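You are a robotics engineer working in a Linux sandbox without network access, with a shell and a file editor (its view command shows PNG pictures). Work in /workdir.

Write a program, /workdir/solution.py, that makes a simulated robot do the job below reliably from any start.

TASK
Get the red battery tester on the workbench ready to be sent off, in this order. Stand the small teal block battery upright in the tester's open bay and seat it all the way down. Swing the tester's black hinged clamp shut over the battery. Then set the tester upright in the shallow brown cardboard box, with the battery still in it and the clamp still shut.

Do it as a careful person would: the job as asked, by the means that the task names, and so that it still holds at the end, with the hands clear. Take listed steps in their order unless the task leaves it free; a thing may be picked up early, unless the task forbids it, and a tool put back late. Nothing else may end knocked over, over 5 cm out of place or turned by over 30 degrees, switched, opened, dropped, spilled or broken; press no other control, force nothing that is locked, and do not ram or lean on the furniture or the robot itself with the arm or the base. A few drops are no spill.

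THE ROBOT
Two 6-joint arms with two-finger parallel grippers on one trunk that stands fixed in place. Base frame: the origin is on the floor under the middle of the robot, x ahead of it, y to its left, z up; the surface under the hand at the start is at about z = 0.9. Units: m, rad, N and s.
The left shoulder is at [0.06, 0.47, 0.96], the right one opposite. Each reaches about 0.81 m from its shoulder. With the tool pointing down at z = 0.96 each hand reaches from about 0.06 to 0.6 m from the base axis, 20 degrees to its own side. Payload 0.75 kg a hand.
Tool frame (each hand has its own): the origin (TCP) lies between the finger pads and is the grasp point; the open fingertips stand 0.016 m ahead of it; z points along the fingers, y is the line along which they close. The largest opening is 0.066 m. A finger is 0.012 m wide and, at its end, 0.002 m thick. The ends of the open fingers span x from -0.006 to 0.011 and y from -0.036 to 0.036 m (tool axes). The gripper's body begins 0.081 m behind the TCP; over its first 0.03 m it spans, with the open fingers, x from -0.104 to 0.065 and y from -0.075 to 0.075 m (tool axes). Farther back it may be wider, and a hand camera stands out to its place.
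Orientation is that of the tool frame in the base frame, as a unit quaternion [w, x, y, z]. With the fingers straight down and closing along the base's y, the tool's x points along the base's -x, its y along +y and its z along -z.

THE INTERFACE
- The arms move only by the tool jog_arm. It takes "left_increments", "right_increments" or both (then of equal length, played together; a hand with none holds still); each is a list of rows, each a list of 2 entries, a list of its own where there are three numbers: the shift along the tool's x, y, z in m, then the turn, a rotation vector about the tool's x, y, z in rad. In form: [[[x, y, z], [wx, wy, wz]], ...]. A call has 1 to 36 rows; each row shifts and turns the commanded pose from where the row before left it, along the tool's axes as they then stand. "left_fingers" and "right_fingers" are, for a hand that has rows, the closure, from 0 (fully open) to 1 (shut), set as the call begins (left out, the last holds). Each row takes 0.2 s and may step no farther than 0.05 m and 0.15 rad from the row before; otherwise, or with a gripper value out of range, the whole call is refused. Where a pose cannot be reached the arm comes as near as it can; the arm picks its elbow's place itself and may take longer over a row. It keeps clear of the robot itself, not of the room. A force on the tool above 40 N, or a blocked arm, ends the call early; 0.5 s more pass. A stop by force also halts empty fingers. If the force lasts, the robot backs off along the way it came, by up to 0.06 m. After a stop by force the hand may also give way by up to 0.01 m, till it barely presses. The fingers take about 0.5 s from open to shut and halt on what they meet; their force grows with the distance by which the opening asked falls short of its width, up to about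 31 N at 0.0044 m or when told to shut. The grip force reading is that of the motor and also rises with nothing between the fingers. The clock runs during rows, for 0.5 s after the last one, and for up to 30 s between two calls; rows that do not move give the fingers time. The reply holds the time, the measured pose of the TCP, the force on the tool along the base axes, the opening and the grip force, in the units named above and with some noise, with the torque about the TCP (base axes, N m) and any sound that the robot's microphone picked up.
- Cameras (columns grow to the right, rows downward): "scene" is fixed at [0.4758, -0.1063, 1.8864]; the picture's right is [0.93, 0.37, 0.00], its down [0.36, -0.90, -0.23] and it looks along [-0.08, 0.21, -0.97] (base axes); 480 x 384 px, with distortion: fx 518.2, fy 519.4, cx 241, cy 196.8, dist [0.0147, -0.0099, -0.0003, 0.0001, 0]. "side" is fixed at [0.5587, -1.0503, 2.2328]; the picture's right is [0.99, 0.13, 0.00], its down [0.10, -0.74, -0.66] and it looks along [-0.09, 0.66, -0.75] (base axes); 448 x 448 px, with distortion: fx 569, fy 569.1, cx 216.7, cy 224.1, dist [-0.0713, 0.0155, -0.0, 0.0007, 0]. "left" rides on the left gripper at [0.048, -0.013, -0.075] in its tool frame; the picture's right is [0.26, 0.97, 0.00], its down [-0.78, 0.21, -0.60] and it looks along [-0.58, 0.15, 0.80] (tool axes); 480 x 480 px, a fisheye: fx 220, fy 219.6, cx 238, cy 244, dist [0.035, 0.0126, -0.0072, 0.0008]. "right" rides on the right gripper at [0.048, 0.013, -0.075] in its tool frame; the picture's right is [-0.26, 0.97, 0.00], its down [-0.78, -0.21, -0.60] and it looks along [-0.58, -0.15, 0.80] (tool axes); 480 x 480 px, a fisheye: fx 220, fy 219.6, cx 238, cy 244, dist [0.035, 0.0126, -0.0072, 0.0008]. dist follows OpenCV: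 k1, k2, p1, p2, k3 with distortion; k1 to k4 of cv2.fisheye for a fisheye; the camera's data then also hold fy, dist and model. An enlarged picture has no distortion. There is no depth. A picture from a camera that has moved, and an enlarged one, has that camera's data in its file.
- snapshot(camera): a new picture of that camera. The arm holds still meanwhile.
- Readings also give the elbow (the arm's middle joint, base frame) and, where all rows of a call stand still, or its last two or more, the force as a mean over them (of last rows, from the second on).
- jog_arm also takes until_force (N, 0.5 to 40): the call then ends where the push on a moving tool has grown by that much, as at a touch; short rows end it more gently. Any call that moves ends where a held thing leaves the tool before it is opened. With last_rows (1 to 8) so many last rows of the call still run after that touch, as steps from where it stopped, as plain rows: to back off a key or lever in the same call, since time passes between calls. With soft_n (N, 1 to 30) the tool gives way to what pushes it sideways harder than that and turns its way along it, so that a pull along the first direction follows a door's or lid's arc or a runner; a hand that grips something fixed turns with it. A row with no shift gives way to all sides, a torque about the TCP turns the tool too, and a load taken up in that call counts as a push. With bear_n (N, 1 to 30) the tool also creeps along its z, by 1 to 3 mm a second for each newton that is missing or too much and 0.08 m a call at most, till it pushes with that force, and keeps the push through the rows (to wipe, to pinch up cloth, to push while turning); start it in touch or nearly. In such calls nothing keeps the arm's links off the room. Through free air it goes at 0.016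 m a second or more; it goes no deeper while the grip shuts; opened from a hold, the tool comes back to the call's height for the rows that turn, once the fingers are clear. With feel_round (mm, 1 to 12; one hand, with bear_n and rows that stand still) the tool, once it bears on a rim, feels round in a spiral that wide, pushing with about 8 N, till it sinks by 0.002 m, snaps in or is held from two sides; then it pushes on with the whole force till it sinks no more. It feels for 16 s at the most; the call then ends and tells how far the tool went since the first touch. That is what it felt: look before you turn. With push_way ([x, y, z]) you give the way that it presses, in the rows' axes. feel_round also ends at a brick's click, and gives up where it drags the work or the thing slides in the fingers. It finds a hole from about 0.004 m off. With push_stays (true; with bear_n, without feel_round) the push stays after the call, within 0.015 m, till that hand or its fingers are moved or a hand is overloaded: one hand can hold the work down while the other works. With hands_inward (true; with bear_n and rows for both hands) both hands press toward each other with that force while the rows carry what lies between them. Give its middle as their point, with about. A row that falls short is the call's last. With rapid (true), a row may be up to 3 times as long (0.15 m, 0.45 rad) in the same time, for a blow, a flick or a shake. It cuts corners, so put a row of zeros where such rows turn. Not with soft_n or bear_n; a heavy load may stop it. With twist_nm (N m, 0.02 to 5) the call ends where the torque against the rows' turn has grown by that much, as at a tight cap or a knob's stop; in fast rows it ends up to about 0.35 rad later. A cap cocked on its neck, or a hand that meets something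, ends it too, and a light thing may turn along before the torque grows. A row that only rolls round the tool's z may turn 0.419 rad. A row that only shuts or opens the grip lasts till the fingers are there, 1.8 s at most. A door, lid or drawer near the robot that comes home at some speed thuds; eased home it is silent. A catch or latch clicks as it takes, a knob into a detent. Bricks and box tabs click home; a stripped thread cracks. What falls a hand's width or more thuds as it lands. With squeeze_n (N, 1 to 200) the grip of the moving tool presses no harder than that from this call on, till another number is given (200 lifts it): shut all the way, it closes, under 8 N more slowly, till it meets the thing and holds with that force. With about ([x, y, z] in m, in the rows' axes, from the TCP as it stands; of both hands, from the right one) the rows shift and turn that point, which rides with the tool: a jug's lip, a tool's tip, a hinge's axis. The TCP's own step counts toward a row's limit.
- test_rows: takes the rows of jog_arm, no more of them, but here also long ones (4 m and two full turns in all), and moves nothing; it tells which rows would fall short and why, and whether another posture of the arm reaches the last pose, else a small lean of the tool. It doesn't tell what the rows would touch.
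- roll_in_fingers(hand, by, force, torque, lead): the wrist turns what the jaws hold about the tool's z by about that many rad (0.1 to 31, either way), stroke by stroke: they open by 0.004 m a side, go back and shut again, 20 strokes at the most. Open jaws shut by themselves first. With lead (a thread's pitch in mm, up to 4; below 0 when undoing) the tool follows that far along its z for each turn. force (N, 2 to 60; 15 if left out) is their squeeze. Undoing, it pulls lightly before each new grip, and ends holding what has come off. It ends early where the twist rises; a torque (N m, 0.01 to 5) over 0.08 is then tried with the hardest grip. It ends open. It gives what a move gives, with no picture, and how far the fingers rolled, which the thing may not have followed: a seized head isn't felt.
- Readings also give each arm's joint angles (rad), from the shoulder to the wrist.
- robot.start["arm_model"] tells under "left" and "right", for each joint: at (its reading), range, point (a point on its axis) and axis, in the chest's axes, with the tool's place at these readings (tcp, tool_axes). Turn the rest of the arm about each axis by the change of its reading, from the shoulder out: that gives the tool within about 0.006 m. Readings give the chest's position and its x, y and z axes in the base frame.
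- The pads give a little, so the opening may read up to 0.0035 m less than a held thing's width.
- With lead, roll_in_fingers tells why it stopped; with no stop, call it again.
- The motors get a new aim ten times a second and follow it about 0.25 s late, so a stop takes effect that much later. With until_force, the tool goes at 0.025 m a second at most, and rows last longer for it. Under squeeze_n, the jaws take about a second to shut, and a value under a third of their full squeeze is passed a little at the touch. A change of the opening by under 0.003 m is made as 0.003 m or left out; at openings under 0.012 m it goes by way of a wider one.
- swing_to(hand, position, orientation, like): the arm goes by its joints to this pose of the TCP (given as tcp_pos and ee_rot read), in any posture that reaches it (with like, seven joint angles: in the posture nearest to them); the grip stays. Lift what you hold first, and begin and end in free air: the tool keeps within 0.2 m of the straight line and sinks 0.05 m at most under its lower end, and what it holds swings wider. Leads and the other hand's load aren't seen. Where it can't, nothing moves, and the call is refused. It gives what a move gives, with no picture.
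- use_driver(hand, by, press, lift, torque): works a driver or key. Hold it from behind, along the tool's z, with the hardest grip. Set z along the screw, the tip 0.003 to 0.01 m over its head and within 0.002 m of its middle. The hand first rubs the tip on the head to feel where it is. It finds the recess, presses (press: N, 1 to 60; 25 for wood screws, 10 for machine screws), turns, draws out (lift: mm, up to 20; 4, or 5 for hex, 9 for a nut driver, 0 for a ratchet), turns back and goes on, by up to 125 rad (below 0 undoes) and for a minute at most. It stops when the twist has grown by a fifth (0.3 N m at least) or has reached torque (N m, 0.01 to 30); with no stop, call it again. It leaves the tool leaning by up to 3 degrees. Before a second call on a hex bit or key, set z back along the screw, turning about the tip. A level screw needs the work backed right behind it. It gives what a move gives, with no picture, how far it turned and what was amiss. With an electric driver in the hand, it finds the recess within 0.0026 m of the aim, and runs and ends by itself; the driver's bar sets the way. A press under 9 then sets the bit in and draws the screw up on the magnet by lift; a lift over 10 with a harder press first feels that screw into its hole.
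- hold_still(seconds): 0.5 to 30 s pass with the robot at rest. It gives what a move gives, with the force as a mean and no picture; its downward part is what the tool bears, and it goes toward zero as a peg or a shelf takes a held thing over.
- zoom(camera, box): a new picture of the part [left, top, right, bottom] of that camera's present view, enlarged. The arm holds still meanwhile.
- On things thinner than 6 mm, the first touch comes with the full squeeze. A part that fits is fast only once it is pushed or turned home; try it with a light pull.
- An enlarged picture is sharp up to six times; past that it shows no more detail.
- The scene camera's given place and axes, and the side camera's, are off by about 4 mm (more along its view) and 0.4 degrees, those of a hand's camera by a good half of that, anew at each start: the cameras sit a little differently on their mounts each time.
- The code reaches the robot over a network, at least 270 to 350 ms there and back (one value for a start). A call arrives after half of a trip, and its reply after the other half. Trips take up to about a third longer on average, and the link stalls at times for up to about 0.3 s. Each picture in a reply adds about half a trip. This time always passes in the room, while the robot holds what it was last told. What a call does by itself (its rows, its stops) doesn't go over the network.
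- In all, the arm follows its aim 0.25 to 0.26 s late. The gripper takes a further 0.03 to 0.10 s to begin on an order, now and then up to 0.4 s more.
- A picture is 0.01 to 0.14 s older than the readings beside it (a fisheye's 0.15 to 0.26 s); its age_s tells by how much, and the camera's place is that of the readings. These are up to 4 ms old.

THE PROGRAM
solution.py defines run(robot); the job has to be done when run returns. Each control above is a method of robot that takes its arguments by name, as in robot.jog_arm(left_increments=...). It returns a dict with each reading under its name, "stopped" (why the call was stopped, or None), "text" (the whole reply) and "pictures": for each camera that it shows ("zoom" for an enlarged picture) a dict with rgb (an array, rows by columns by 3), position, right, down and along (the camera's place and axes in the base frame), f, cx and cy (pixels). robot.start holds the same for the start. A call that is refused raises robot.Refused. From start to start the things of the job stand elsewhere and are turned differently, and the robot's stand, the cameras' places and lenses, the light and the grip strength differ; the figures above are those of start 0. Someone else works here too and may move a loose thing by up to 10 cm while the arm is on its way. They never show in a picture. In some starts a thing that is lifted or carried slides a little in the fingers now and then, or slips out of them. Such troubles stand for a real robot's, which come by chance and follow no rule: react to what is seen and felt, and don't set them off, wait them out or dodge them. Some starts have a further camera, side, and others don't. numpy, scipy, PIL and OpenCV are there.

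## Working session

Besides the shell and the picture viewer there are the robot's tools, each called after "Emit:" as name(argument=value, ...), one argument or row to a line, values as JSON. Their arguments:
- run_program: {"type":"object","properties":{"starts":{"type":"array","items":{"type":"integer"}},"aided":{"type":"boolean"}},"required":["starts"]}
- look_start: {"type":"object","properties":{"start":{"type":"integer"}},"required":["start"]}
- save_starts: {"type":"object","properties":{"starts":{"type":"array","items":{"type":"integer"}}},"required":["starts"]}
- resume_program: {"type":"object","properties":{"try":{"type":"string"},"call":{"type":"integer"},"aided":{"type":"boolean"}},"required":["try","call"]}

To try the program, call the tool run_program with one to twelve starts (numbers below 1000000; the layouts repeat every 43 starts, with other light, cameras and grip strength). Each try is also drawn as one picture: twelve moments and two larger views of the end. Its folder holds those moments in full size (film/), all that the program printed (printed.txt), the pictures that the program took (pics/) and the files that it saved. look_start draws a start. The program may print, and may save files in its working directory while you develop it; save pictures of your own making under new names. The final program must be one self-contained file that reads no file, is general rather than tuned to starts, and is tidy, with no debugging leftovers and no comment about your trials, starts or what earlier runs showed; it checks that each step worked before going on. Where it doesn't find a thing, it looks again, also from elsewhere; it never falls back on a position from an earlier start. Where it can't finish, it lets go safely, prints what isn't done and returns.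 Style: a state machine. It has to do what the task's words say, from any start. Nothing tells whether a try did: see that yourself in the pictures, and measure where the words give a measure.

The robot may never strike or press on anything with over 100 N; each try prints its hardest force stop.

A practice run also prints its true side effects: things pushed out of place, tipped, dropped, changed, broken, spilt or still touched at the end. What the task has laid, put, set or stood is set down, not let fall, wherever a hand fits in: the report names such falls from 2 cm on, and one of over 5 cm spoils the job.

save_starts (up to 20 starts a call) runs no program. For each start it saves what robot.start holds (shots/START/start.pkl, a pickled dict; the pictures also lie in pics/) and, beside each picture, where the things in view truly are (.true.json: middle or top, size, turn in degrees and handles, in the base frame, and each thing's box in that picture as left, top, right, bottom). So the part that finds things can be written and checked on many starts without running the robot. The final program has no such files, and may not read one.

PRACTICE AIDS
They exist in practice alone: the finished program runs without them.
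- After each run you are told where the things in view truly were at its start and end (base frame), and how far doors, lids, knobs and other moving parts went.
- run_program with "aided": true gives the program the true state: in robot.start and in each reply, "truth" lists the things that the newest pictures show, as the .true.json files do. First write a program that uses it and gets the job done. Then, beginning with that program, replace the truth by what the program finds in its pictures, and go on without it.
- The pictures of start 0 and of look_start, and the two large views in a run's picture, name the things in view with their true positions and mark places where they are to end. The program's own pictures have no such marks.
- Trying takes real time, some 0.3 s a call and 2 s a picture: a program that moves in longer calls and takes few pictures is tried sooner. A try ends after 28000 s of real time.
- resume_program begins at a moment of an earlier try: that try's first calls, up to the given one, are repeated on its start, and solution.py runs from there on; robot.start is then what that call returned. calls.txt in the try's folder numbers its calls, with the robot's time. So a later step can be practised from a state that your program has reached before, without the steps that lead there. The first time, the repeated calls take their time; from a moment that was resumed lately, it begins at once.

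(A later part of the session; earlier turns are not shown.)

```bash
cd /workdir; cat src/e_job.py
```

```text
# ---------------------------------------------------------------- the job

LIGHT_GRIP, FULL_GRIP = 4, 200


class State(enum.Enum):
    CLEAR_RIGHT_ARM = enum.auto()
    SURVEY = enum.auto()
    INSPECT = enum.auto()
    DECIDE = enum.auto()
    SHIFT = enum.auto()
    OPEN_CLAMP = enum.auto()
    TAKE_BATTERY = enum.auto()
    SEAT_BATTERY = enum.auto()
    SHUT_CLAMP = enum.auto()
    TAKE_TESTER = enum.auto()
    BOX_TESTER = enum.auto()
    LET_GO = enum.auto()
    WITHDRAW = enum.auto()
    END = enum.auto()


class Load:
    """The thing in the fingers: how it was gripped, where it stood and its pose between the pads."""

    def __init__(self, name, way, origin, tool):
        self.name, self.way, self.origin, self.tries = name, way, origin, 0
        held, planned = inverse(tool) @ origin, inverse(way.poses[-1])
        self.held = pose(rot(np.cross(held[:3, :3] @ planned[1, :3], EYE[1]))) @ held
        self.held[1, 3] = planned[1, 3]
        self.first = self.held.copy()

    @property
    def slide(self):
        """How far a corner of it has moved between the pads since it was gripped."""
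        points = corners(BATTERY if self.name == "battery" else CASE)
        return np.linalg.norm(apply(self.held, points) - apply(self.first, points), axis=1).max()

    @property
    def stance(self):
        """Its pose between the pads once it stands; a tester that hangs askew turns back as it is set down."""
        if self.name == "battery":
            return self.held
        axes = self.first[:3, :3]
        return pose(axes, TIP - axes @ apply(inverse(self.held), TIP))


class Job:
    """The state machine. Each state is the method of its name and returns the next state."""

    MOST_TROUBLES = 12
    MOST_SHIFTS = 6

    def __init__(self, robot):
        self.robot, self.hand, self.scene = robot, Hand(robot), Scene()
        self.planner = Planner(self.hand, self.scene)
        self.previous = self.overview = self.load = self.plan = self.boxed = None
        self.troubles, self.shifts = [], 0

    def run(self):
        state = State.CLEAR_RIGHT_ARM
        while state is not State.END:
            try:
                self.previous, state = state, getattr(self, state.name.lower())()
            except Exception as trouble:
                self.troubles.append(str(trouble))
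                print(f"{state.name}: {trouble}")
                hopeless = state is State.WITHDRAW or len(self.troubles) > self.MOST_TROUBLES + 4
                state = State.END if hopeless else State.LET_GO
        print("Not done: " + "; ".join(self.left_to_do()) if self.left_to_do() else "Done.")

    def left_to_do(self):
        steps = (("seating the battery in the bay", self.scene.loaded), ("shutting the clamp", self.scene.shut),
                 ("setting the tester in the box", self.boxed))
        return [step for step, done in steps if not done]

    # ------------------------------------------------------------ states

    def clear_right_arm(self):
        """The left hand does the work, so the right one waits in front of its own shoulder."""
        spot = self.hand.reach.shoulder * [1, -1, 1] + [0.23, 0, 0.21]
        if np.linalg.norm(spot - self.robot.start["right_tcp_pos"]) > 0.08:
            self.robot.swing_to(hand="right", position=spot.tolist(), orientation=[0, 0, 1, 0],
                                like=list(self.robot.start["right_joint angles"]))
        return State.SURVEY

    def survey(self):
        """Finds the tester, the box, the battery and whatever else stands about."""
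        hand, scene = self.hand, self.scene
        wide = []
        for turn in (1.3, 0.5):
            self.travel(self.lookout(len(self.troubles), turn), WIDEST)
            wide.append(hand.look())
        fixed = [self.snapshot(camera) for camera in ("scene", "side") if camera in self.robot.start["pictures"]]
        fits = [search_tester(picture, scene.clamp, scene.loaded) for picture in fixed + wide]
        fit = max(filter(None, fits), key=lambda found: found.share * min(found.count, 120), default=None)
        if fit is None or fit.share < 0.4:
            raise Trouble("the tester was not found")
        scene.tester, scene.battery = self.upright(fit.pose), None
        hand.calibration.begin_stay()
        self.face_tester()
        fit = self.inspect_here()
        if fits[0] is not None and fits[0].share > 0.7 and gap_between(fits[0].pose, scene.tester)[0] < 0.03:
            self.note_tester(fit, fits[0].pose)
        wide = [*map(hand.update_place, wide), hand.look()]
        self.face(self.planner.box_views, self.planner.facing(search_box(fixed[0], wide)[0][:3, 3]))
        wide.append(hand.look())
        self.overview = fixed[0]
        scene.box, score = search_box(self.overview, wide)
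        if score < 0.2:
            raise Trouble("the box was not found")
        scene.tester = self.upright(scene.tester)
        if not scene.loaded:
            self.find_battery(battery_spots(fixed[:1] + wide))
            wide.append(hand.look())
        self.find_others(fixed[:1] + wide)
        self.note_boxed()
        return State.DECIDE

    def inspect(self):
        """Looks at the tester to check that the last step has had its effect."""
        scene = self.scene
        self.face_tester()
        self.inspect_here()
        self.note_boxed()
        if not scene.loaded and scene.battery is None:
            raise Trouble("the battery is not seated in the bay")
        if self.previous is State.OPEN_CLAMP and scene.barred:
            raise Trouble("the clamp has not opened")
        if self.previous is State.SHUT_CLAMP and not scene.shut:
            raise Trouble("the clamp has not shut")
        if self.previous is State.BOX_TESTER and not self.boxed:
            raise Trouble("the tester is not in the box")
        return State.DECIDE

    def decide(self):
        """Chooses the next step, and first turns or shifts a thing that stands awkwardly for the arm."""
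        scene, planner = self.scene, self.planner
        if not self.left_to_do():
            return State.WITHDRAW
        if not scene.battery_on_tester and self.plan_shift("tester", planner.shifting_grips(), planner.tester_steps()):
            return State.SHIFT
        if scene.barred:
            return State.OPEN_CLAMP
        if scene.loaded:
            return State.TAKE_TESTER if scene.shut else State.SHUT_CLAMP
        if lean_of(scene.battery) > 45 * DEG:
            on_its_head = lean_of(scene.battery) > 135 * DEG
            lying = BATTERY_RESTS[1] if on_its_head else levelled(pose(scene.battery[:3, :3]), 0.0)
            if self.plan_shift("battery", planner.battery_grips, planner.raising_steps(), lying):
                return State.SHIFT
        if self.plan_shift("battery", planner.battery_grips, planner.battery_steps()):
            return State.SHIFT
        return State.TAKE_BATTERY

    def shift(self):
        name, grip, place = self.plan
        self.take(name, grip)
        self.put(place)
        self.shifts += 1
        if name == "tester":
            return State.INSPECT
        self.find_battery([place[:2, 3]])
        return State.DECIDE

    def open_clamp(self):
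        """Opens a clamp that has been knocked shut over the empty bay."""
        hand, scene = self.hand, self.scene
        way = self.choose(clamp_pulls(scene.clamp), scene.tester, scene.solids("tester"))
        self.reach_round("tester", way)
        hand.squeeze(LIGHT_GRIP)
        hand.move(*(scene.tester @ way.poses[3:-1]), step=6 * MM)
        scene.clamp = CLAMP_OPEN
        self.release(way.opening)
        return State.INSPECT

    def take_battery(self):
        self.plan = self.choose(self.planner.insertions, self.scene.tester, self.scene.solids("tester", "battery"),
                                self.planner.taking_costs())
        self.take("battery", self.plan.take)
        return State.SEAT_BATTERY

    def seat_battery(self):
        """Steers the battery over the bay by what the hand's camera shows of both, and lowers it home."""
        hand, scene, load = self.hand, self.scene, self.load

        def way():
            return insertion_way(inverse(load.held), load.way.width)

        def steer(height, within):
            for _ in range(4):
                target = shifted(scene.tester @ way().poses[2], height * UP)
                if hand.is_at(target, within, 5 * MM):
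                    return True
                hand.settle(target, within, 3, 5 * MM)
                self.see_both(0.015)
            return hand.is_at(shifted(scene.tester @ way().poses[2], height * UP), 2 * within, 7 * MM)

        self.glance_at_tester()
        self.carry(scene.tester @ way().poses[0] @ load.held)
        self.see_both(0.03)
        for _ in range(3):
            if steer(30 * MM, 3 * MM) and steer(20 * MM, 1.5 * MM):
                if self.lower(scene.tester @ way().poses[2]) < 7 * MM:
                    self.release(way().opening)
                    scene.battery, scene.loaded = None, True
                    return State.INSPECT
                hand.move(shifted(hand.pose, 0.016 * UP), step=0.01)
                self.see_both(0.015)
        raise Trouble("the battery does not go down into the bay")

    def shut_clamp(self):
        hand, scene = self.hand, self.scene
        way = self.choose(self.planner.pushes, scene.tester, scene.solids("tester"))
        self.travel(scene.tester @ way.poses[0], way.opening)
        self.see_tester(0.03)
        hand.settle(scene.tester @ way.poses[1], 2.5 * MM)
        for part in (way.poses[2:4], way.poses[4:6], way.poses[6:-1]):
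            hand.move(*(scene.tester @ part), step=5 * MM)
        hand.move(shifted(scene.tester @ way.poses[-1], 0.015 * UP))
        scene.clamp, self.shifts = 0.0, 0
        return State.INSPECT

    def take_tester(self):
        self.take("tester", self.choose(self.planner.shut_grips, self.scene.tester, self.scene.solids("tester"),
                                        self.planner.boxing_costs()))
        if self.load.slide > 8 * MM:
            raise Trouble("the tester has slid in the fingers")
        return State.BOX_TESTER

    def box_tester(self):
        """Carries the tester over the box, makes sure that the box is still there and sets it down."""
        for _ in range(4):
            place, cost = self.planner.resting_place(self.load.way)
            if cost >= HOPELESS:
                raise Trouble("no place in the box is within reach")
            self.carry(self.planner.over_box(place))
            if not self.box_has_moved():
                self.see_load()
                self.put(place)
                return State.INSPECT
        raise Trouble("the box is not seen at rest")

    def let_go(self):
        """After trouble: sets down what is still held, right there if there is room or else where it came from."""
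        hand, scene, load = self.hand, self.scene, self.load
        if load is not None and self.holding():
            load.tries += 1
            below = self.upright(hand.pose @ load.stance)
            room = clearance(below, skin_of(scene.shape(load.name)), scene.solids(load.name))[0]
            if load.tries < 3 and (load.name == "battery" or room < 6 * MM or not on_bench(*below[:2, 3], 0.08)):
                hand.move(shifted(hand.pose, 0.015 * UP), step=0.01)
                self.put(load.origin)
            elif load.tries < 4:
                self.lower(below @ inverse(load.stance))
        if self.load is not None or self.holding():
            self.release(load.way.opening if load else 0.04)
        else:
            self.draw_back()
        return State.SURVEY if len(self.troubles) < self.MOST_TROUBLES else State.WITHDRAW

    def withdraw(self):
        self.travel(self.lookout(), WIDEST)
        return State.END

    # ------------------------------------------------------------ choosing

    def choose(self, ways, frame, solids, extra=0.0):
        way, cost = self.planner.best(ways, frame, solids, extra + self.whim(ways))
        if cost >= HOPELESS:
            raise Trouble("no way to do the step from here")
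        return way

    def whim(self, ways):
        """Small costs that change with each trouble, so that a step is not tried the same way again."""
        count = len(self.troubles)
        return np.random.default_rng(count).random(len(ways)) * min(count, 3)

    def plan_shift(self, name, grips, steps, rest=HERE):
        """Plans a shift if it eases these steps; where nothing can be done, the margins are narrowed once."""
        planner = self.planner
        cost = planner.outlook(name, steps, getattr(self.scene, name))
        found = self.shifts < self.MOST_SHIFTS and cost > 6 and planner.shift(name, grips, steps, rest, cost - 3)
        if found:
            self.plan = (name, *found)
        elif cost >= HOPELESS and planner.least_gap:
            planner.least_gap, planner.least_room = 0.0, 5 * MM
            raise Trouble(f"the {name} is hard to get at")
        return bool(found)

    def lookout(self, number=0, turn=0.5):
        """One of a few poses high over the bench's front edge, with the camera turned so far to the left."""
        bearing = (-0.85, -0.6, -1.05)[number % 3]
        return pose(tool_axes(bearing + turn, 0.2), self.hand.reach.shoulder + rot_z(bearing) @ [0.37, 0, 0.22])

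    # ------------------------------------------------------------ seeing

    def snapshot(self, camera):
        return Picture(self.robot.snapshot(camera=camera)["pictures"][camera])

    def upright(self, T):
        return flat_pose(*T[:2, 3], yaw_of(T), self.scene.floor_under(T))

    def face(self, ways, frame):
        way = self.planner.best(ways, frame, self.scene.solids(), self.whim(ways))[0]
        self.travel(frame @ way.poses[0], WIDEST)

    def see_tester(self, may_move, picture=None, clamp_known=True):
        """Measures the standing tester with the hand's camera, and the hand's lean by it."""
        scene = self.scene
        picture = picture or self.hand.look(skin_of(scene.shape("tester", scene.tester)))
        state = (scene.clamp if clamp_known else None, scene.loaded)
        fit = refit_tester(picture, scene.tester, *state)
        if fit.share < 0.6:
            fit = max(filter(None, (fit, search_tester(picture, *state))), key=lambda found: found.share)
        if not clamp_known and fit.count:
            fit = self.see_clamp(fit)
        if fit.share < 0.5 or fit.count < 50 or lean_of(fit.pose) > 10 * DEG:
            raise Trouble("the tester is not seen standing where it was")
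        distance, angle = gap_between(self.upright(fit.pose), scene.tester)
        if distance > 0.022 or angle > 6 * DEG:
            self.hand.calibration.begin_stay()
        self.note_tester(fit)
        if distance > may_move or angle > may_move / 0.1:
            raise Trouble("the tester has moved")
        return fit

    def glance_at_tester(self):
        """Checks from afar, before the hand sets out, that the tester has not been moved."""
        scene = self.scene
        for look in (functools.partial(self.snapshot, "scene"), self.hand.look):
            fit = search_tester(look(), scene.clamp, scene.loaded)
            if fit is not None and fit.share > 0.6 and fit.count > 80:
                if gap_between(self.upright(fit.pose), scene.tester)[0] > 0.035:
                    raise Trouble("the tester has been moved")
                return

    def note_tester(self, fit, anchor=None):
        hand = self.hand
        hand.calibration.note(hand.reading, hand.mount @ fit.seen, self.scene.floor_under(fit.pose), anchor)
        hand.update_place(fit.picture)
        self.scene.tester = self.upright(fit.pose)

    def see_clamp(self, fit):
        """Measures the clamp's angle, and the tester better with the clamp's help."""
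        scene = self.scene
        for _ in range(2):
            angle, black = clamp_angle(fit.picture, fit.seen)
            rest = 0.0 if angle < 15 * DEG else CLAMP_OPEN if angle > 108 * DEG else angle
            fit = fit_tester(fit.picture, fit.pose, rest, scene.loaded)
        if black < 0.45:
            raise Trouble("the clamp is not seen well")
        scene.clamp = rest if abs(angle - rest) < 10 * DEG else angle
        return fit

    def face_tester(self):
        self.face(self.planner.shut_views if self.scene.shut else self.planner.open_views, self.scene.tester)

    def inspect_here(self):
        """Measures the clamp's angle and whether the battery stands on the floor of the bay."""
        scene = self.scene
        sweep = [apply(clamp_frame(angle), corners(CLAMP_TAB)) for angle in (0, 1, CLAMP_OPEN)]
        picture = self.hand.look(apply(scene.tester, np.vstack([corners(CASE)] + sweep)))
        fit = self.see_tester(0.06, picture, clamp_known=False)
        points = battery_showing(inverse(fit.seen)[:3, 3], scene.clamp)
        if len(points) > 15:
            teal = picture.sample(picture.teal.astype(float), picture.project(apply(fit.seen, points)))
            scene.loaded = bool(teal.mean() > 0.15)
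        if scene.loaded and scene.shut:
            scene.loaded = not battery_sticks_out(picture, fit.seen)
        elif scene.loaded:
            close = self.hand.look(apply(scene.tester, corners(grown(BATTERY, 12 * MM) + SEAT)))
            scene.loaded = battery_is_seated(close, inverse(close.place) @ scene.tester, scene.clamp)
        return fit

    def find_others(self, pictures):
        """Finds what else stands about; what crowds the work is also looked at from above."""
        scene = self.scene
        scene.others = []
        known = scene.solids()
        scene.others = find_obstacles(pictures, known, scene.box)
        work = [T for T in (scene.tester, scene.battery) if T is not None]
        near = [solid for solid in scene.others if clearance(work, np.zeros((1, 3)), [solid], 0.2).min() < 0.13]
        if near:
            T, cuboid = max(near, key=lambda solid: np.prod(solid[1][1]))
            self.face(self.planner.top_views, self.planner.facing(T[:3, 3] + cuboid[1] * UP))
            scene.others = find_obstacles(pictures + [self.hand.look()], known, scene.box)

    def box_has_moved(self):
        """Looks at the box again, and notes a new place for it unless the survey's picture shows it there too."""
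        box, score = search_box(self.snapshot("scene"), last=self.scene.box)
        gaps = [gap_between(box, T) for T in (self.scene.box, search_box(self.overview, last=box)[0])]
        moved = score > 0.15 and all(distance > 0.03 or angle > 6 * DEG for distance, angle in gaps)
        if moved:
            self.scene.box = box
        return moved

    def note_boxed(self):
        self.boxed = self.scene.in_box(apply(self.scene.tester, corners(CASE)), -3 * MM)

    def find_battery(self, spots):
        """Looks closely at these places until the battery is found and its plus side told."""
        scene = self.scene
        for spot in list(spots)[:3]:
            scene.battery = flat_pose(*spot, 0)
            frame = self.planner.facing(np.array([*spot, BENCH + 0.02]))
            sightings = []
            for turn in (0, 1, -1):
                self.face(self.planner.battery_views, frame @ pose(rot_z(turn)))
                picture = self.hand.look(apply(frame, corners(block(-40, 40, -40, 40, -20, 30))))
                fit = search_battery(picture, spot, scene.floors_near(frame))
                if fit.worth < 0.7:
                    break
                found, lead = marked_way_round(fit)
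                sightings.append((lead + 3 * fit.worth, self.at_rest(found)))
                scene.battery = max(sightings, key=lambda sighting: sighting[0])[1]
                if lead > 0.4:
                    break
            if sightings:
                return
        scene.battery = None
        raise Trouble("the battery was not found")

    def at_rest(self, T):
        """The pose in which the battery rests flat on what is under it, unless it plainly doesn't."""
        flat = min((levelled(T, BENCH + floor) for floor in self.scene.floors_near(T)),
                   key=lambda rest: gap_between(rest, T)[0])
        distance, angle = gap_between(flat, T)
        return flat if distance < 0.018 and angle < 16 * DEG else T

    def see_battery(self, may_move):
        """Measures the resting battery with the hand's camera, and the hand's height by it."""
        hand, scene = self.hand, self.scene
        picture = hand.look(apply(scene.battery, corners(grown(BATTERY, 10 * MM))))
        nudges = sorted(itertools.product((0, -12, 12), (0, -12, 12), [0]), key=np.linalg.norm)
        fit = best_fit((fit_battery(picture, shifted(scene.battery, np.array(nudge) * MM)) for nudge in nudges), 0.9)
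        if fit.worth < 0.65 or gap_between(fit.pose, scene.battery)[0] > may_move:
            raise Trouble("the battery is not seen where it was")
        scene.battery = self.at_rest(fit.pose)
        hand.calibration.rise += (apply(scene.battery, BATTERY.mean(0)) - apply(fit.pose, BATTERY.mean(0)))[2]

    def see_load(self):
        """Measures how the thing sits in the fingers."""
        hand, scene, load = self.hand, self.scene, self.load
        if not self.holding() or abs(hand.opening - load.way.width) > 5 * MM:
            raise Trouble(f"the {load.name} has slipped out of the fingers")
        guess = hand.pose @ load.held
        if load.name == "tester":
            pictures = (hand.look(apply(guess, corners(grown(CASE, margin)))) for margin in (0.0, 0.025))
            fit = best_fit((fit_tester(picture, T, scene.clamp, scene.loaded)
                            for picture in pictures for T in slides(guess, hand.pose)), 0.72)
        else:
            picture = hand.look(apply(guess, corners(grown(BATTERY, 5 * MM))))
            fit = fit_held_battery(picture, guess, hand.pose)
        if fit.worth < (0.3 if load.name == "tester" else 0.62):
            raise Trouble(f"the {load.name} does not sit right in the fingers")
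        load.held = inverse(hand.pose) @ fit.pose

    def see_both(self, may_move):
        """Measures the held battery and the tester from the same place."""
        self.see_load()
        picture = self.hand.look(apply(self.scene.tester, corners(CASE)))
        picture.cover(apply(inverse(self.hand.mount) @ self.load.held, corners(grown(BATTERY, 2 * MM))))
        self.see_tester(may_move, picture)

    # ------------------------------------------------------------ moving

    def holding(self):
        return self.hand.opening > 2 * MM and self.hand.reply["left_finger_force"] > 8

    def travel(self, goal, opening):
        """Takes the empty hand to the goal."""
        points = gripper_points(round(max(self.hand.opening, opening), 3))
        self.hand.move(*self.planner.route(goal, points, self.scene.solids() + [BENCH_TOP]), opening=opening)

    def carry(self, place, looks=2):
        """Takes the load to the place; once raised it is looked at, and the way chosen anew if it has slid."""
        hand, load = self.hand, self.load
        goal = place @ inverse(load.stance)
        skin = skin_of(self.scene.shape(load.name, load.held))
        points = np.vstack([gripper_points(round(hand.opening, 3)), skin])
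        bench = shifted(BENCH_TOP[0], -12 * MM * UP), BENCH_TOP[1]
        for T in self.planner.route(goal, points, self.scene.solids(load.name) + [bench], 25 if load.way.deep else 120):
            rise = T[2, 3] - hand.pose[2, 3]
            if gap_between(hand.pose, T)[0] > 4 * MM:
                hand.move(T, step=0.02)
                hand.settle(shifted(T, max(hand.pose[2, 3] - T[2, 3], 0) * UP), 3 * MM, 2)
            if looks and rise > 0.035:
                held = load.held
                self.see_load()
                if abs(apply(load.held @ inverse(held), skin) - skin).max() > 6 * MM:
                    self.carry(place, looks - 1)
                    return

    def reach_round(self, name, way):
        """Steers the open fingers by sight through the first three poses of the way."""
        hand, scene = self.hand, self.scene
        see = self.see_tester if name == "tester" else self.see_battery
        self.glance_at_tester()
        self.travel(getattr(scene, name) @ way.poses[0], way.opening)
        for T, may_move in zip(way.poses[1:], (0.03, 0.01)):
            see(may_move)
            arrived = hand.settle(getattr(scene, name) @ T)
        if not arrived:
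            raise Trouble(f"the fingers did not get round the {name}")

    def take(self, name, way):
        """Grips the thing and lifts it a little."""
        hand = self.hand
        self.reach_round(name, way)
        if way.on_collar:
            hand.move(shifted(hand.pose, -4 * MM * UP), step=3 * MM)
        hand.squeeze(FULL_GRIP)
        if name == "tester" and hand.opening > way.width + 5 * MM:
            hand.grip(way.opening)
            hand.settle(backed(hand.pose, 3.5 * MM), MM)
            hand.squeeze(FULL_GRIP)
        if name == "tester":
            hand.calibration.begin_stay()
        self.load = Load(name, way, getattr(self.scene, name), hand.pose)
        self.see_load()
        hand.settle(shifted(hand.pose, LIFT * UP), 2 * MM, 3)
        self.see_load()

    def put(self, place):
        """Carries the load over the place, sets it down and lets go."""
        load = self.load
        self.carry(shifted(place, LIFT * UP))
        with contextlib.suppress(Trouble):
            self.see_load()
        if self.lower(place @ inverse(load.stance)) > 0.025:
            raise Trouble(f"something is under the {load.name}")
        setattr(self.scene, load.name, place)
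        self.release(load.way.opening)

    def lower(self, target):
        """Lowers the hand towards the target in steps until the load bears; gives how far above it that was."""
        hand, stalls = self.hand, 0
        while True:
            before = hand.pose
            height = before[2, 3] - target[2, 3]
            if stalls > (height > 2 * MM) or height < -0.025:
                return height
            axes = target if height > 8 * MM and not stalls else before
            hand.move(pose(axes[:3, :3], [*target[:2, 3], before[2, 3] - 4 * MM]), step=3 * MM)
            stalls = stalls + 1 if before[2, 3] - hand.pose[2, 3] < MM else 0

    def release(self, opening):
        self.load = None
        self.hand.grip(opening)
        self.draw_back()

    def draw_back(self):
        if clearance(self.hand.pose, gripper_points(WIDEST), self.scene.solids() + [BENCH_TOP])[0] < 0.03:
            self.hand.move(self.planner.retreat(), step=0.01)


def run(robot):
    Job(robot).run()
```

```bash
cd /workdir; cat src/a_geom.py; cat src/d_plan.py
```

```text
"""Seats the block battery in the tester, shuts the clamp over it and sets the tester in the box.

The left hand does the work. Shapes of the things are fitted to the edges in the cameras' pictures, a planner
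picks grips and routes that the arm reaches and that keep clear, and the state machine (Job) checks each step by
sight. After any trouble it lets go safely, surveys the bench anew and goes on from what it finds.
"""

import contextlib
import enum
import functools
import itertools

import cv2
import numpy as np
from scipy.ndimage import map_coordinates
from scipy.optimize import least_squares
from scipy.spatial.transform import Rotation

MM = 1e-3
DEG = np.pi / 180
EYE = np.eye(3)
UP = EYE[2]
HERE = np.eye(4)
BENCH = 0.9


# ---------------------------------------------------------------- geometry

def rot(vector):
    return Rotation.from_rotvec(vector).as_matrix()


def rot_vector(matrix):
    return Rotation.from_matrix(matrix).as_rotvec()


def rot_about(axis, angle):
    return rot(np.multiply.outer(angle, EYE[axis]))


def rot_z(angle):
    return rot_about(2, angle)


def pose(matrix=EYE, point=(0, 0, 0)):
    out = np.tile(HERE, np.shape(matrix)[:-2] + (1, 1))
    out[..., :3, :3], out[..., :3, 3] = matrix, point
    return out


def flat_pose(x, y, yaw, z=BENCH):
    return pose(rot_z(yaw), (x, y, z))


def inverse(T):
    return pose(T[:3, :3].T, -T[:3, :3].T @ T[:3, 3])


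def apply(T, points):
    return np.asarray(points, float) @ T[:3, :3].T + T[:3, 3]


def shifted(T, vector):
    return pose(T[..., :3, :3], T[..., :3, 3] + vector)


def yaw_of(T):
    return np.arctan2(T[..., 1, 0], T[..., 0, 0])


def lean_of(T):
    return np.arccos(np.clip(T[2, 2], -1, 1))


def wrap(angle, period=2 * np.pi):
    return (angle + period / 2) % period - period / 2


def unit(vectors):
    return vectors / (np.linalg.norm(vectors, axis=-1, keepdims=True) + 1e-12)


def dot(a, b):
    return (a * b).sum(-1)


def gap_between(A, B):
    """Distance and angle between two poses."""
    return np.linalg.norm(A[:3, 3] - B[:3, 3]), np.linalg.norm(rot_vector(A[:3, :3].T @ B[:3, :3]))


def block(x0, x1, y0, y1, z0, z1):
    """A cuboid, given in millimetres, as its lowest and highest corner."""
    return np.array([[x0, y0, z0], [x1, y1, z1]]) * MM


def corners(cuboid):
    return np.array(list(itertools.product(*cuboid.T)))


def grown(cuboid, margin):
    return cuboid + np.array([[-margin], [margin]])


def tool_axes(heading, tilt):
    """Fingers down, leaning by tilt towards heading; the hand camera looks that way too."""
    return rot_z(heading) @ rot([0, -tilt, 0]) @ np.diag([-1.0, 1.0, -1.0])


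# ---------------------------------------------------------------- shapes
# Tester frame: origin under the middle of the case, y towards the clamp's post.
# Battery frame: origin under its foot. In both, the plus mark lies towards x.
# A solid is a pose together with a cuboid.

CASE = block(-60, 60, -50, 50, 0, 30)
COLLAR = block(13.8, 54.2, 8.9, 41.1, 30, 43.5)
BAY = block(18, 50, 13, 37, 30, 43.5)
POST = block(22, 46, 43.1, 50, 28, 78.8)
DISPLAY = block(-51.8, 3.6, 8.9, 35.3, 30, 30.6)
BUTTON = block(24, 44, -32, -12, 34.5, 40.5)
LAMPS = [block(-45.4, -34.6, -27.6, -16.8, 30, 30), block(-23.4, -12.6, -27.6, -16.8, 30, 30)]
SEAT = np.array([34, 25, 30]) * MM
HINGE = np.array([34, 53, 85]) * MM
CLAMP_OPEN = 115 * DEG
CLAMP_PLATE = block(-15.5, 15.5, -41, -1.5, -3.5, -0.4)
CLAMP_TAB = block(-9, 9, -62, -38, -5.5, 3)
CLAMP_CONTACTS = block(-13, 13, -36, -20, -4, -3.5)
BATTERY = block(-12.8, 12.8, -8.1, 8.1, 0, 44.5)
PLUS_LABEL = block(4, 10.5, -8.7, 8.7, 37, 43.5)
TERMINALS = [block(3.2, 9.4, -3.1, 3.1, 44.5, 49.3), block(-10.3, -2.1, -4.1, 4.1, 44.5, 49.3)]
BATTERY_RESTS = [HERE, pose(rot([np.pi / 2, 0, 0]), (0, BATTERY[1, 2] / 2, BATTERY[1, 1])),
                 pose(rot([0, np.pi / 2, 0]), (-BATTERY[1, 2] / 2, 0, BATTERY[1, 0]))]
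BOX = block(-210, 210, -140, 140, 0, 60)
BOX_WALL, BOX_FLOOR = 3 * MM, 4 * MM
WIDEST = 66 * MM
TIP = np.array([3, 0, 16]) * MM
GRIPPER_BLOCKS = [block(-22, 24, -76, 76, -103, -75), block(24, 65, -27, 1, -94, -71),
                  block(-114, -50, -24, 24, -142, -95), block(-40, 32, -40, 40, -135, -86),
                  block(-33, 33, -33, 33, -230, -135)]
GRIPPER_CORNERS = np.vstack([corners(part) for part in GRIPPER_BLOCKS[:3]])
FINGER_SECTIONS = np.array([[16, -3, 9, 0, 2], [-9, -10, 16, 1, 12], [-34, -19, 22, 2, 23],
                            [-54, -25, 32, 3, 26], [-75, -19, 22, 4, 26]]) * MM
FINGER_OUTLINE = np.array([[14.3, 10.7, -9], [9.1, -0.1, 16.4], [-0.7, -0.4, 15.5], [-8.9, 1.6, -9]]) * MM


def levelled(T, height):
    """The battery's pose when it is laid on its lowest face at this height."""
    up = T[2, :3] * (abs(T[2, :3]) == abs(T[2, :3]).max())
    axes = rot(np.cross(T[:3, :3] @ unit(up), UP)) @ T[:3, :3]
    T = pose(axes, apply(T, BATTERY.mean(0)) - axes @ BATTERY.mean(0))
    return shifted(T, (height - apply(T, corners(BATTERY))[:, 2].min()) * UP)


def clamp_frame(angle):
    return pose(rot([-angle, 0, 0]), HINGE)


def clamp_solids(angle, T=HERE):
    return [(T @ clamp_frame(angle), part) for part in (CLAMP_PLATE, CLAMP_TAB)]


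def tester_solids(T, clamp):
    return [(T, part) for part in (CASE, COLLAR, POST, BUTTON)] + clamp_solids(clamp, T)


def walls(outer, inner):
    """The four walls between two cuboids."""
    found = []
    for axis, side in itertools.product((0, 1), (0, 1)):
        found.append(outer.copy())
        found[-1][1 - side, axis] = inner[side, axis]
    return found


def box_solids(T):
    return [(T, wall) for wall in walls(BOX, grown(BOX, -BOX_WALL))]


def finger_slices(opening):
    """The corners of the fingers' cross-sections in the tool frame: finger, section, corner."""
    return np.array([[[[x, side * (opening / 2 + y), z] for x in (x0, x1) for y in (y0, y1)]
                      for z, x0, x1, y0, y1 in FINGER_SECTIONS] for side in (-1, 1)])



# ---------------------------------------------------------------- keeping clear

def skin(cuboid, spacing):
    """Points spread over a cuboid's surface."""
    axes = [np.linspace(low, high, int((high - low) / spacing) + 2) for low, high in cuboid.T]
    points = np.stack(np.meshgrid(*axes), -1).reshape(-1, 3)
    return points[(np.isclose(points, cuboid[0]) | np.isclose(points, cuboid[1])).any(1)]


GRIPPER_BODY = np.vstack([skin(part, spacing * MM) for part, spacing in zip(GRIPPER_BLOCKS, (16, 14, 18, 25, 40))])
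BENCH_TOP = (pose(EYE, (0.6, 0, BENCH)), block(-400, 400, -900, 900, -100, 0))
HOPELESS = 50.0
LIFT, CARRY = 0.015, 0.088


@functools.lru_cache(maxsize=None)
def gripper_points(opening):
    slices = finger_slices(opening)
    slices = np.concatenate([slices, (slices[:, :, :2] + slices[:, :, 2:]) / 2], 2)
    between = [slices[:, :-1] * (1 - share) + slices[:, 1:] * share for share in (0, 1 / 3, 2 / 3)]
    return np.vstack([np.reshape(between, (-1, 3)), GRIPPER_BODY])


def skin_of(solids):
    return np.vstack([apply(T, skin(cuboid, 16 * MM)) for T, cuboid in solids])


def battery_showing(eye, clamp):
    """The points of a seated battery that show from this place in the tester's frame."""
    solids = tester_solids(HERE, clamp) + [(HERE, grown(BATTERY, -0.3 * MM) + SEAT)]
    return unhidden(skin(BATTERY, 3 * MM) + SEAT, eye, solids)


def clearance(poses, points, solids, most=0.06):
    """For each pose, the least distance of the points that it carries from the solids; negative inside."""
    poses = np.reshape(poses, (-1, 4, 4))
    least, extent = np.full(len(poses), most), np.linalg.norm(points, axis=1).max()
    for T, cuboid in solids:
        local, half = shifted(inverse(T), -cuboid.mean(0)) @ poses, (cuboid[1] - cuboid[0]) / 2
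        near = np.linalg.norm(np.maximum(abs(local[:, :3, 3]) - half, 0), axis=1) < extent + least
        beyond = abs(local[near, :3, :3] @ points.T + local[near, :3, 3:]) - half[:, None]
        gaps = np.sqrt((np.maximum(beyond, 0) ** 2).sum(1)) + np.minimum(beyond.max(1), 0)
        least[near] = np.minimum(least[near], gaps.min(1))
    return least


def shortfall_cost(have, wanted, least):
    return (np.maximum(wanted - have, 0) / (10 * MM)) ** 2 + HOPELESS * (have < least)


# ---------------------------------------------------------------- ways to do each step

def tip_at(point, heading, tilt):
    """The tool's pose with its fingertips at the point."""
    axes = tool_axes(heading, tilt)
    return pose(axes, point - axes @ TIP)


def backed(T, distance):
    return shifted(T, -distance * T[:3, 2])


class Way:
    """One way to do a step: the tool's poses in the frame of the thing it works on, and its cost."""

    def __init__(self, poses, opening, cost, width=0.0):
        self.poses, self.opening, self.cost, self.width = np.array(poses), opening, cost, width

    @property
    def on_collar(self):
        return self.width > 35 * MM

    @property
    def deep(self):
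        """Whether a thing that is gripped in this way can slide a good bit without being lost."""
        return 10 * MM < self.width < 35 * MM

    def gap(self, frame, solids):
        return clearance(frame @ self.poses, gripper_points(self.opening), solids).min()


def grip_way(grip, opening, cost, width):
    return Way([backed(grip, 0.05), backed(grip, 0.022), grip], opening, cost, width)


def views(point, distance, cost_of):
    """Ways to look at a point; cost_of rates the heading and the tilt."""
    return [Way([tip_at(point, heading, tilt) @ pose(EYE, (-0.018, 0, -distance))], WIDEST, cost_of(heading, tilt))
            for heading in np.arange(0, 360, 20) * DEG for tilt in np.array([5, 20, 35, 50]) * DEG]


def clear_of_clamp(ways, clamp):
    """The ways that keep off the clamp at this angle and off the button; those that come close cost more."""
    kept = []
    for way in ways:
        gap = way.gap(HERE, clamp_solids(clamp))
        if gap > 3 * MM and way.gap(HERE, [(HERE, BUTTON)]) > 4 * MM:
            way.cost += max(8 * MM - gap, 0) / (3 * MM)
            kept.append(way)
    return kept


def tester_grips(clamp):
    """Grips across the post from behind, across the bay's collar, or across the collar and the post.

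    On the post the fingers lean far back, since steeper ones would shut on the clamp's rear edge. The collar is
    low, so that a tester that slides in the fingers is soon lost from it.
    """
    post = np.array([34, 43, 46.5]) * MM
    ways = [grip_way(tip_at(post, -90 * DEG, tilt * DEG), 46 * MM, abs(tilt - 51) / 8, 24 * MM)
            for tilt in (47, 50, 53, 56)]
    for (x, y, heading, cost), tilt in itertools.product(
            ((34, 20, 90, 0.5), (34, 23, -90, 0.8), (33, 29, 0, 1.5), (34, 29, 180, 1.7)), np.arange(0, 56, 5) * DEG):
        grip = tip_at(np.array([x, y, 34 + 6 * np.sin(tilt)]) * MM, heading * DEG, tilt)
        ways.append(grip_way(grip, 56 * MM if heading % 180 else 53 * MM, cost + (tilt / (50 * DEG)) ** 2, 40.5 * MM))
    return clear_of_clamp(ways, clamp)


def wall_grips(clamp):
    """Grips on a wall of the empty bay, for a tester that stands too close to something for any other."""
    front = [(34 + way * (tilt - 19) / 3, 11, 90 - 90 * way, tilt) for way in (1, -1) for tilt in range(25, 46, 5)]
    sides = [(x, 25 + tilt / 6, 90, tilt) for x in (16, 52) for tilt in range(10, 26, 5)]
    grips = [tip_at(np.array([x, y, 35 + 6 * np.sin(tilt * DEG)]) * MM, heading * DEG, tilt * DEG)
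             for x, y, heading, tilt in front + sides]
    return clear_of_clamp([grip_way(grip, 20 * MM, 8.0, 4.2 * MM) for grip in grips], clamp)


def battery_grip(heading, tilt, depth=23 * MM):
    """A grip in the battery's frame; a heading along its y takes it by the narrow faces."""
    grip = tip_at(np.array([0, 0, BATTERY[1, 2] - depth]) + rot_z(heading)[:, 0] * 2 * MM * np.sin(tilt), heading, tilt)
    width = 2 * abs(grip[:3, 1]) @ BATTERY[1]
    return grip_way(grip, round(width + 24 * MM, 3), 0.0, width)


def insertion_way(grip, width, cost=0.0):
    """Brings the battery, held with this grip, over the bay and down into it, and draws back."""
    seated = shifted(grip, SEAT)
    above = shifted(seated, 0.03 * UP)
    front = shifted(above, np.cross(grip[:3, 1], UP) * -0.03 + 0.018 * UP)
    return Way([front, above, seated, backed(seated, 0.045)], round(width + 8 * MM, 3), cost, width)


def insertions():
    ways = []
    for heading, tilts, depth, cost in ((90, range(15, 51, 5), 24.5, 0.0), (0, range(30, 51, 5), 13, 7.0),
                                        (180, range(30, 51, 5), 13, 7.5)):
        for tilt in np.array(tilts) * DEG:
            take = battery_grip(heading * DEG, tilt, depth * MM)
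            ways.append(insertion_way(take.poses[-1], take.width, cost + ((tilt - 25 * DEG) / (20 * DEG)) ** 2))
            ways[-1].take = take
    return ways


def clamp_pushes():
    """Ways to lay the inside of one open finger behind the clamp and draw it along its arc."""
    ways = []
    for side, skew, tilt in itertools.product((1, -1), np.arange(-40, 41, 20) * DEG, np.arange(15, 61, 15) * DEG):
        axes = tool_axes(np.arctan2(np.sin(skew), side * np.cos(skew)), tilt)
        pad = TIP + [0, side * WIDEST / 2, -12 * MM]
        lead = 4 * MM + 9 * MM * abs(np.tan(skew))
        spots = [apply(clamp_frame(angle * DEG), [0, -50 * MM, 0]) + [0, lead + extra * MM, 0]
                 for angle, extra in ((115, 20), (115, 0), (100, 0), (85, 0), (70, 0), (55, 0), (42, 0))]
        poses = [pose(axes, spot - axes @ pad) for spot in spots]
        way = Way([backed(poses[0], 0.05)] + poses + [backed(poses[-1], 0.05)], WIDEST,
                  (skew / (35 * DEG)) ** 2 + (tilt / (40 * DEG) - 1) ** 2 + (tilt > 50 * DEG))
        if (Way(way.poses[:2], WIDEST, 0).gap(HERE, tester_solids(HERE, CLAMP_OPEN)) > 5 * MM
                and way.gap(HERE, tester_solids(HERE, 0.0)) > 8 * MM):
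            ways.append(way)
    return ways


def clamp_pulls(clamp):
    """Ways to pinch the clamp's tab where it stands at this angle and draw it open."""
    ways, pad = [], TIP - 7 * MM * UP
    spots = [apply(clamp_frame(angle), [0, -55 * MM, -MM]) for angle in np.linspace(clamp, CLAMP_OPEN, 8)]
    for heading, tilt in ((90, 0), (90, 15), (90, 30), (90, 45), (-90, 0), (-90, 10)):
        axes = tool_axes(heading * DEG, tilt * DEG)
        poses = [pose(axes, spot - axes @ pad) for spot in spots]
        ways.append(Way([backed(poses[0], 0.05), backed(poses[0], 0.022), *poses, backed(poses[-1], 0.03)], 44 * MM,
                        (tilt / 30 - 1) ** 2))
    return ways


# ---------------------------------------------------------------- planning

class Scene:
    """What is known of the things on the bench."""

    def __init__(self):
        self.tester = self.battery = self.box = None
        self.clamp, self.loaded = CLAMP_OPEN, False
        self.others = []

    @property
    def shut(self):
        return self.clamp < 9 * DEG

    @property
    def barred(self):
        """Whether the clamp stands in the battery's way."""
        return not self.loaded and self.clamp < 85 * DEG

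    def in_box(self, points, margin=0.0):
        return self.box is not None and (abs(apply(inverse(self.box), points)[..., :2]) < BOX[1, :2] - margin).all()

    def floor_under(self, T):
        return BENCH + BOX_FLOOR * self.in_box(T[:3, 3])

    def floors_near(self, T):
        """The heights above the bench at which the battery may rest about here."""
        spot = (inverse(self.tester) @ T)[:2, 3]
        tops = [self.tester[2, 3] + part[1, 2] for part in (CASE, COLLAR)
                if (abs(spot - part.mean(0)[:2]) < np.ptp(part, axis=0)[:2] / 2 + 0.025).all()]
        return np.array([self.floor_under(T)] + tops) - BENCH

    @property
    def battery_on_tester(self):
        return not self.loaded and apply(self.battery, BATTERY.mean(0))[2] > self.tester[2, 3] + CASE[1, 2]

    def shape(self, name, T=HERE):
        if name == "battery":
            return [(T, BATTERY)]
        return tester_solids(T, self.clamp) + [(T, BATTERY + SEAT)] * self.loaded

    def solids(self, *leave_out):
        solids = self.others + ([] if self.box is None else box_solids(self.box))
        for name, T in (("tester", self.tester), ("battery", None if self.loaded else self.battery)):
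            if T is not None and name not in leave_out:
                solids = solids + self.shape(name, T)
        return solids


class Planner:
    """Chooses among the ways by what the arm reaches and what stands about."""

    def __init__(self, hand, scene):
        self.hand, self.scene = hand, scene
        self.least_gap, self.least_room = 6 * MM, 9 * MM
        self.insertions, self.pushes = insertions(), clamp_pushes()
        self.shut_grips = tester_grips(0.0)
        self.battery_grips = [battery_grip(heading * DEG, tilt * DEG)
                              for heading in (0, 90, 180, 270) for tilt in range(-130, 131, 10)]
        self.open_views = views(np.array([15, 20, 45]) * MM, 0.145,
                                lambda heading, tilt: 1 - np.sin(heading) + (tilt / 0.5 - 1) ** 2)
        self.shut_views = views(np.array([15, 10, 45]) * MM, 0.145,
                                lambda heading, tilt: 3 * np.sin(heading) ** 2 + (tilt / 0.3 - 2) ** 2)
        self.battery_views = views(np.zeros(3), 0.12, lambda heading, tilt: (wrap(heading) / 1.5) ** 2 + tilt)
        self.top_views = views(np.zeros(3), 0.06, lambda heading, tilt: wrap(heading) ** 2 + tilt)
        self.box_views = views(np.zeros(3), 0.36, lambda heading, tilt: wrap(heading) ** 2 + (tilt / 0.6 - 1) ** 2)

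    def pose_costs(self, poses):
        """The cost of tool poses by the arm's reach and by how low the gripper's body comes."""
        lowest = (poses[..., 2, :3] @ GRIPPER_CORNERS.T).min(-1) + poses[..., 2, 3] - BENCH
        awkward = (poses[..., 2, 2] > -np.cos(62 * DEG)) | (abs(poses[..., 2, 1]) > 0.3)
        return (shortfall_cost(self.hand.room(poses), 30 * MM, self.least_room)
                + shortfall_cost(lowest, 35 * MM, 10 * MM) + 2 * HOPELESS * awkward)

    def gap_cost(self, way, frame, solids):
        return shortfall_cost(way.gap(frame, solids), 24 * MM, self.least_gap)

    def costs(self, ways, frames):
        """For each frame and way, its cost without regard to what stands about."""
        poses = np.reshape(frames, (-1, 1, 1, 4, 4)) @ np.array([way.poses for way in ways])
        return self.pose_costs(poses).max(-1) + [way.cost for way in ways]

    def full_costs(self, ways, frame, solids):
        return self.costs(ways, frame)[0] + [self.gap_cost(way, frame, solids) for way in ways]

    def best(self, ways, frame, solids, extra=0.0):
        """The cheapest way, with its cost."""
        costs = self.costs(ways, frame)[0] + extra
        choice, least = None, np.inf
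        for index in np.argsort(costs):
            if costs[index] >= least:
                break
            cost = costs[index] + self.gap_cost(ways[index], frame, solids)
            if cost < least:
                choice, least = ways[index], cost
        return choice, least

    def facing(self, point):
        """A frame at the point with its x pointing away from the shoulder."""
        return pose(rot_z(self.hand.reach.bearing(point)), point)

    def over_box(self, place):
        """Where the tester waits over its place: a little nearer, since the raised arm reaches less far."""
        return shifted(place, CARRY * UP - 0.035 * self.facing(place[:3, 3])[:3, 0])

    def resting_place(self, way):
        """The best place in the box for the tester when it is held in this way, with its cost."""
        box, yaws = self.scene.box, np.arange(0, 360, 10) * DEG
        spots, costs = [], []
        for yaw, margins in itertools.product(yaws, itertools.product((0.016, 0.025, 0.04, 0.06), repeat=2)):
            room = BOX[1, :2] - BOX_WALL - abs(rot_z(yaw)[:2, :2]) @ CASE[1, :2] - margins
            T = flat_pose(0, 0, yaw, BOX_FLOOR)
            spots += [shifted(T, [*(room * signs), 0]) for signs in itertools.product((-1, 1), repeat=2)]
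            costs += [sum((max(0.04 - margin, 0) / 0.018) ** 2 for margin in margins)] * 4
        spots = box @ np.array(spots)
        raised = np.array([way.poses[0], way.poses[-1], shifted(way.poses[-1], CARRY * UP)])
        costs = costs + self.pose_costs(spots[:, None] @ raised).max(-1)
        choice, least, solids = None, np.inf, box_solids(box) + self.scene.others
        for index in np.argsort(costs)[:100]:
            if costs[index] >= least:
                break
            cost = costs[index] + self.gap_cost(way, spots[index], solids)
            if cost < least:
                choice, least = spots[index], cost
        return choice, least

    def shifting_grips(self):
        return tester_grips(self.scene.clamp) + ([] if self.scene.loaded else wall_grips(self.scene.clamp))

    def boxing_costs(self):
        """The lift over the box's wall is worth turning the tester for the surer grip, once its clamp is shut."""
        risk = 20 if self.scene.shut else 2.5
        return np.array([self.resting_place(way)[1] + risk * (not way.deep) for way in self.shut_grips])

    def taking_costs(self):
        return self.full_costs([way.take for way in self.insertions], self.scene.battery, self.scene.solids("battery"))

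    def tester_steps(self):
        """For each step still to be done on the tester, its ways and what each of them entails elsewhere."""
        if self.scene.barred:
            return [(clamp_pulls(self.scene.clamp), 0.0)]
        steps = [(self.shut_grips, self.boxing_costs())]
        if not self.scene.shut:
            steps.append((self.pushes, 0.0))
        if not self.scene.loaded:
            steps.append((self.insertions, np.minimum(self.taking_costs(), 4.0)))
        return steps

    def battery_steps(self):
        inserting = self.full_costs(self.insertions, self.scene.tester, self.scene.solids("tester", "battery"))
        return [([way.take for way in self.insertions], inserting - inserting.min())]

    def raising_steps(self):
        """A lying battery is stood up with a grip that suits it both lying and standing."""
        spots = [self.facing(self.scene.battery[:3, 3] * [1, 1, 0] + BENCH * UP) @ pose(rot_z(yaw))
                 for yaw in np.arange(0, 360, 15) * DEG]
        return [(self.battery_grips, self.costs(self.battery_grips, spots).min(0))]

    def outlook(self, name, steps, place):
        """The cost of these steps when the thing stands at this place, and of getting at the battery then."""
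        scene = self.scene
        cost = sum(self.best(ways, place, scene.solids(name), extra)[1] for ways, extra in steps)
        if name == "tester" and not scene.loaded:
            solids = scene.solids("tester", "battery") + scene.shape(name, place)
            cost += self.best(self.battery_grips, scene.battery, solids)[1]
        return cost

    def shift(self, name, grips, steps, rest, limit):
        """The best way to put a thing elsewhere on the bench before these steps: grip and place, or None."""
        now, solids = getattr(self.scene, name), self.scene.solids(name)
        taking = self.full_costs(grips, now, solids)
        grips, taking = [way for way, cost in zip(grips, taking) if cost < HOPELESS], taking[taking < HOPELESS]
        places = np.array([flat_pose(now[0, 3] + dx, now[1, 3] + dy, yaw) @ rest
                           for yaw in np.arange(0, 360, 15) * DEG
                           for dx, dy in itertools.product(np.arange(-6, 7) * 0.03, repeat=2)])
        points = skin_of(self.scene.shape(name))
        places = places[on_bench(*places[:, :2, 3].T, 0.11) & (self.hand.reach.distance(places[:, :3, 3]) < 0.62)]
        places = places[np.array([not self.scene.in_box(T[:3, 3]) for T in places], bool)]
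        costs = shortfall_cost(clearance(places, points, solids), 35 * MM, 12 * MM)
        places, costs = places[costs < HOPELESS], costs[costs < HOPELESS]
        if not grips or not len(places):
            return None
        turns = np.arccos(np.clip((np.trace(now[:3, :3].T @ places[:, :3, :3], 0, 1, 2) - 1) / 2, -1, 1))
        costs += np.linalg.norm(places[:, :3, 3] - now[:3, 3], axis=1) / 0.15 + (turns / 2) ** 2
        putting = (self.costs(grips, places) + taking).min(1)
        rough = costs + np.where(putting < HOPELESS, putting, np.inf)
        rough += sum((self.costs(ways, places) + extra).min(1) for ways, extra in steps)
        choice = None
        for index in np.argsort(rough)[:60]:
            if rough[index] >= limit:
                break
            grip, own = self.best(grips, places[index], solids, taking)
            cost = own + costs[index] + self.outlook(name, steps, places[index])
            if cost < limit and name == "tester":
                cost += (2 if grip.deep else 10) * self.is_blocked(grip, now, places[index], points, solids)
            if own < HOPELESS and cost < limit:
                choice, limit = (grip, places[index]), cost
        return choice

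    def is_blocked(self, grip, start, end, points, solids):
        """Whether a thing with these points would have to be lifted over something between two places."""
        tool = self.hand.reach.path(*(shifted(T @ grip.poses[-1], LIFT * UP) for T in (start, end)), 0.02, 0.25)
        points = np.vstack([apply(inverse(grip.poses[-1]), points), gripper_points(grip.width)])
        return clearance(tool, points, solids).min() < 10 * MM

    def retreat(self):
        """A pose a little back and up from the hand's, as far as the arm reaches."""
        start = self.hand.pose
        ends = np.array([shifted(backed(start, back), rise * UP) for back, rise in
                         ((0.05, 0.01), (0.035, 0.02), (0.035, 0.005), (0.02, 0.02), (0.0, 0.03), (0.0, 0.0))])
        return ends[np.argmax(np.minimum(self.hand.room(ends), 8 * MM))]

    def route_options(self, start, goal, points):
        """Straight on, up and over, and round the side."""
        reach = self.hand.reach

        def over(T, height, pull=0.0):
            rise = max(BENCH + height - apply(T, points)[:, 2].min(), 0)
            return shifted(T, rise * UP - min(pull, rise) * rot_z(reach.bearing(T[:3, 3]))[:, 0])

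        yield [goal]
        for height, pull in itertools.product((LIFT, 0.03, 0.05, CARRY + 0.005, 0.13, 0.175), (0, 0.03, 0.08)):
            yield [over(start, height, pull), over(goal, height, pull), goal]
        for height, pull in itertools.product((0.11, 0.175), (0, 0.05)):
            yield [backed(start, 0.05), over(backed(start, 0.05), height, pull), over(goal, height, pull), goal]
        for height in (LIFT, 0.03, 0.06, CARRY + 0.005):
            between = reach.path(over(start, height), over(goal, height), 0.01, 0.05)
            for way, distance in itertools.product(np.arange(8) * np.pi / 4, (0.06, 0.13)):
                aside = over(shifted(between[len(between) // 2], distance * rot_z(way)[:, 0]), height)
                yield [over(start, height), aside, over(goal, height), goal]

    def route(self, goal, points, solids, height_cost=0.0):
        """Poses through which the hand, with these points riding on it, gets to the goal most safely."""
        start, choice, least = self.hand.pose, None, HOPELESS
        for vias in self.route_options(start, goal, points):
            poses = [start]
            for T in vias:
                poses += self.hand.reach.path(poses[-1], T, 0.015, 0.12)
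            poses = np.array(poses)
            along = np.r_[0, np.cumsum(np.linalg.norm(np.diff(poses[:, :3, 3], axis=0), axis=1))]
            rooms = self.hand.room(poses)
            at_ends = min(rooms[0], rooms[-1])
            cost = 4 * shortfall_cost(rooms, min(at_ends, 25 * MM), min(at_ends, 4 * MM) - MM).max()
            cost += along[-1] / 0.2 + height_cost * (poses[:, 2, 3].max() - max(start[2, 3], goal[2, 3]))
            if cost < least:
                gaps = clearance(poses, points, solids)
                wanted = np.minimum(25 * MM, np.minimum(gaps[0] + 0.4 * along, gaps[-1] + 0.4 * (along[-1] - along)))
                cost += 4 * shortfall_cost(gaps, wanted, np.minimum(wanted - 8 * MM, 3 * MM)).max()
            if cost < least:
                choice, least = vias, cost
        if choice is None:
            raise Trouble("no clear way for the hand")
        return choice
```

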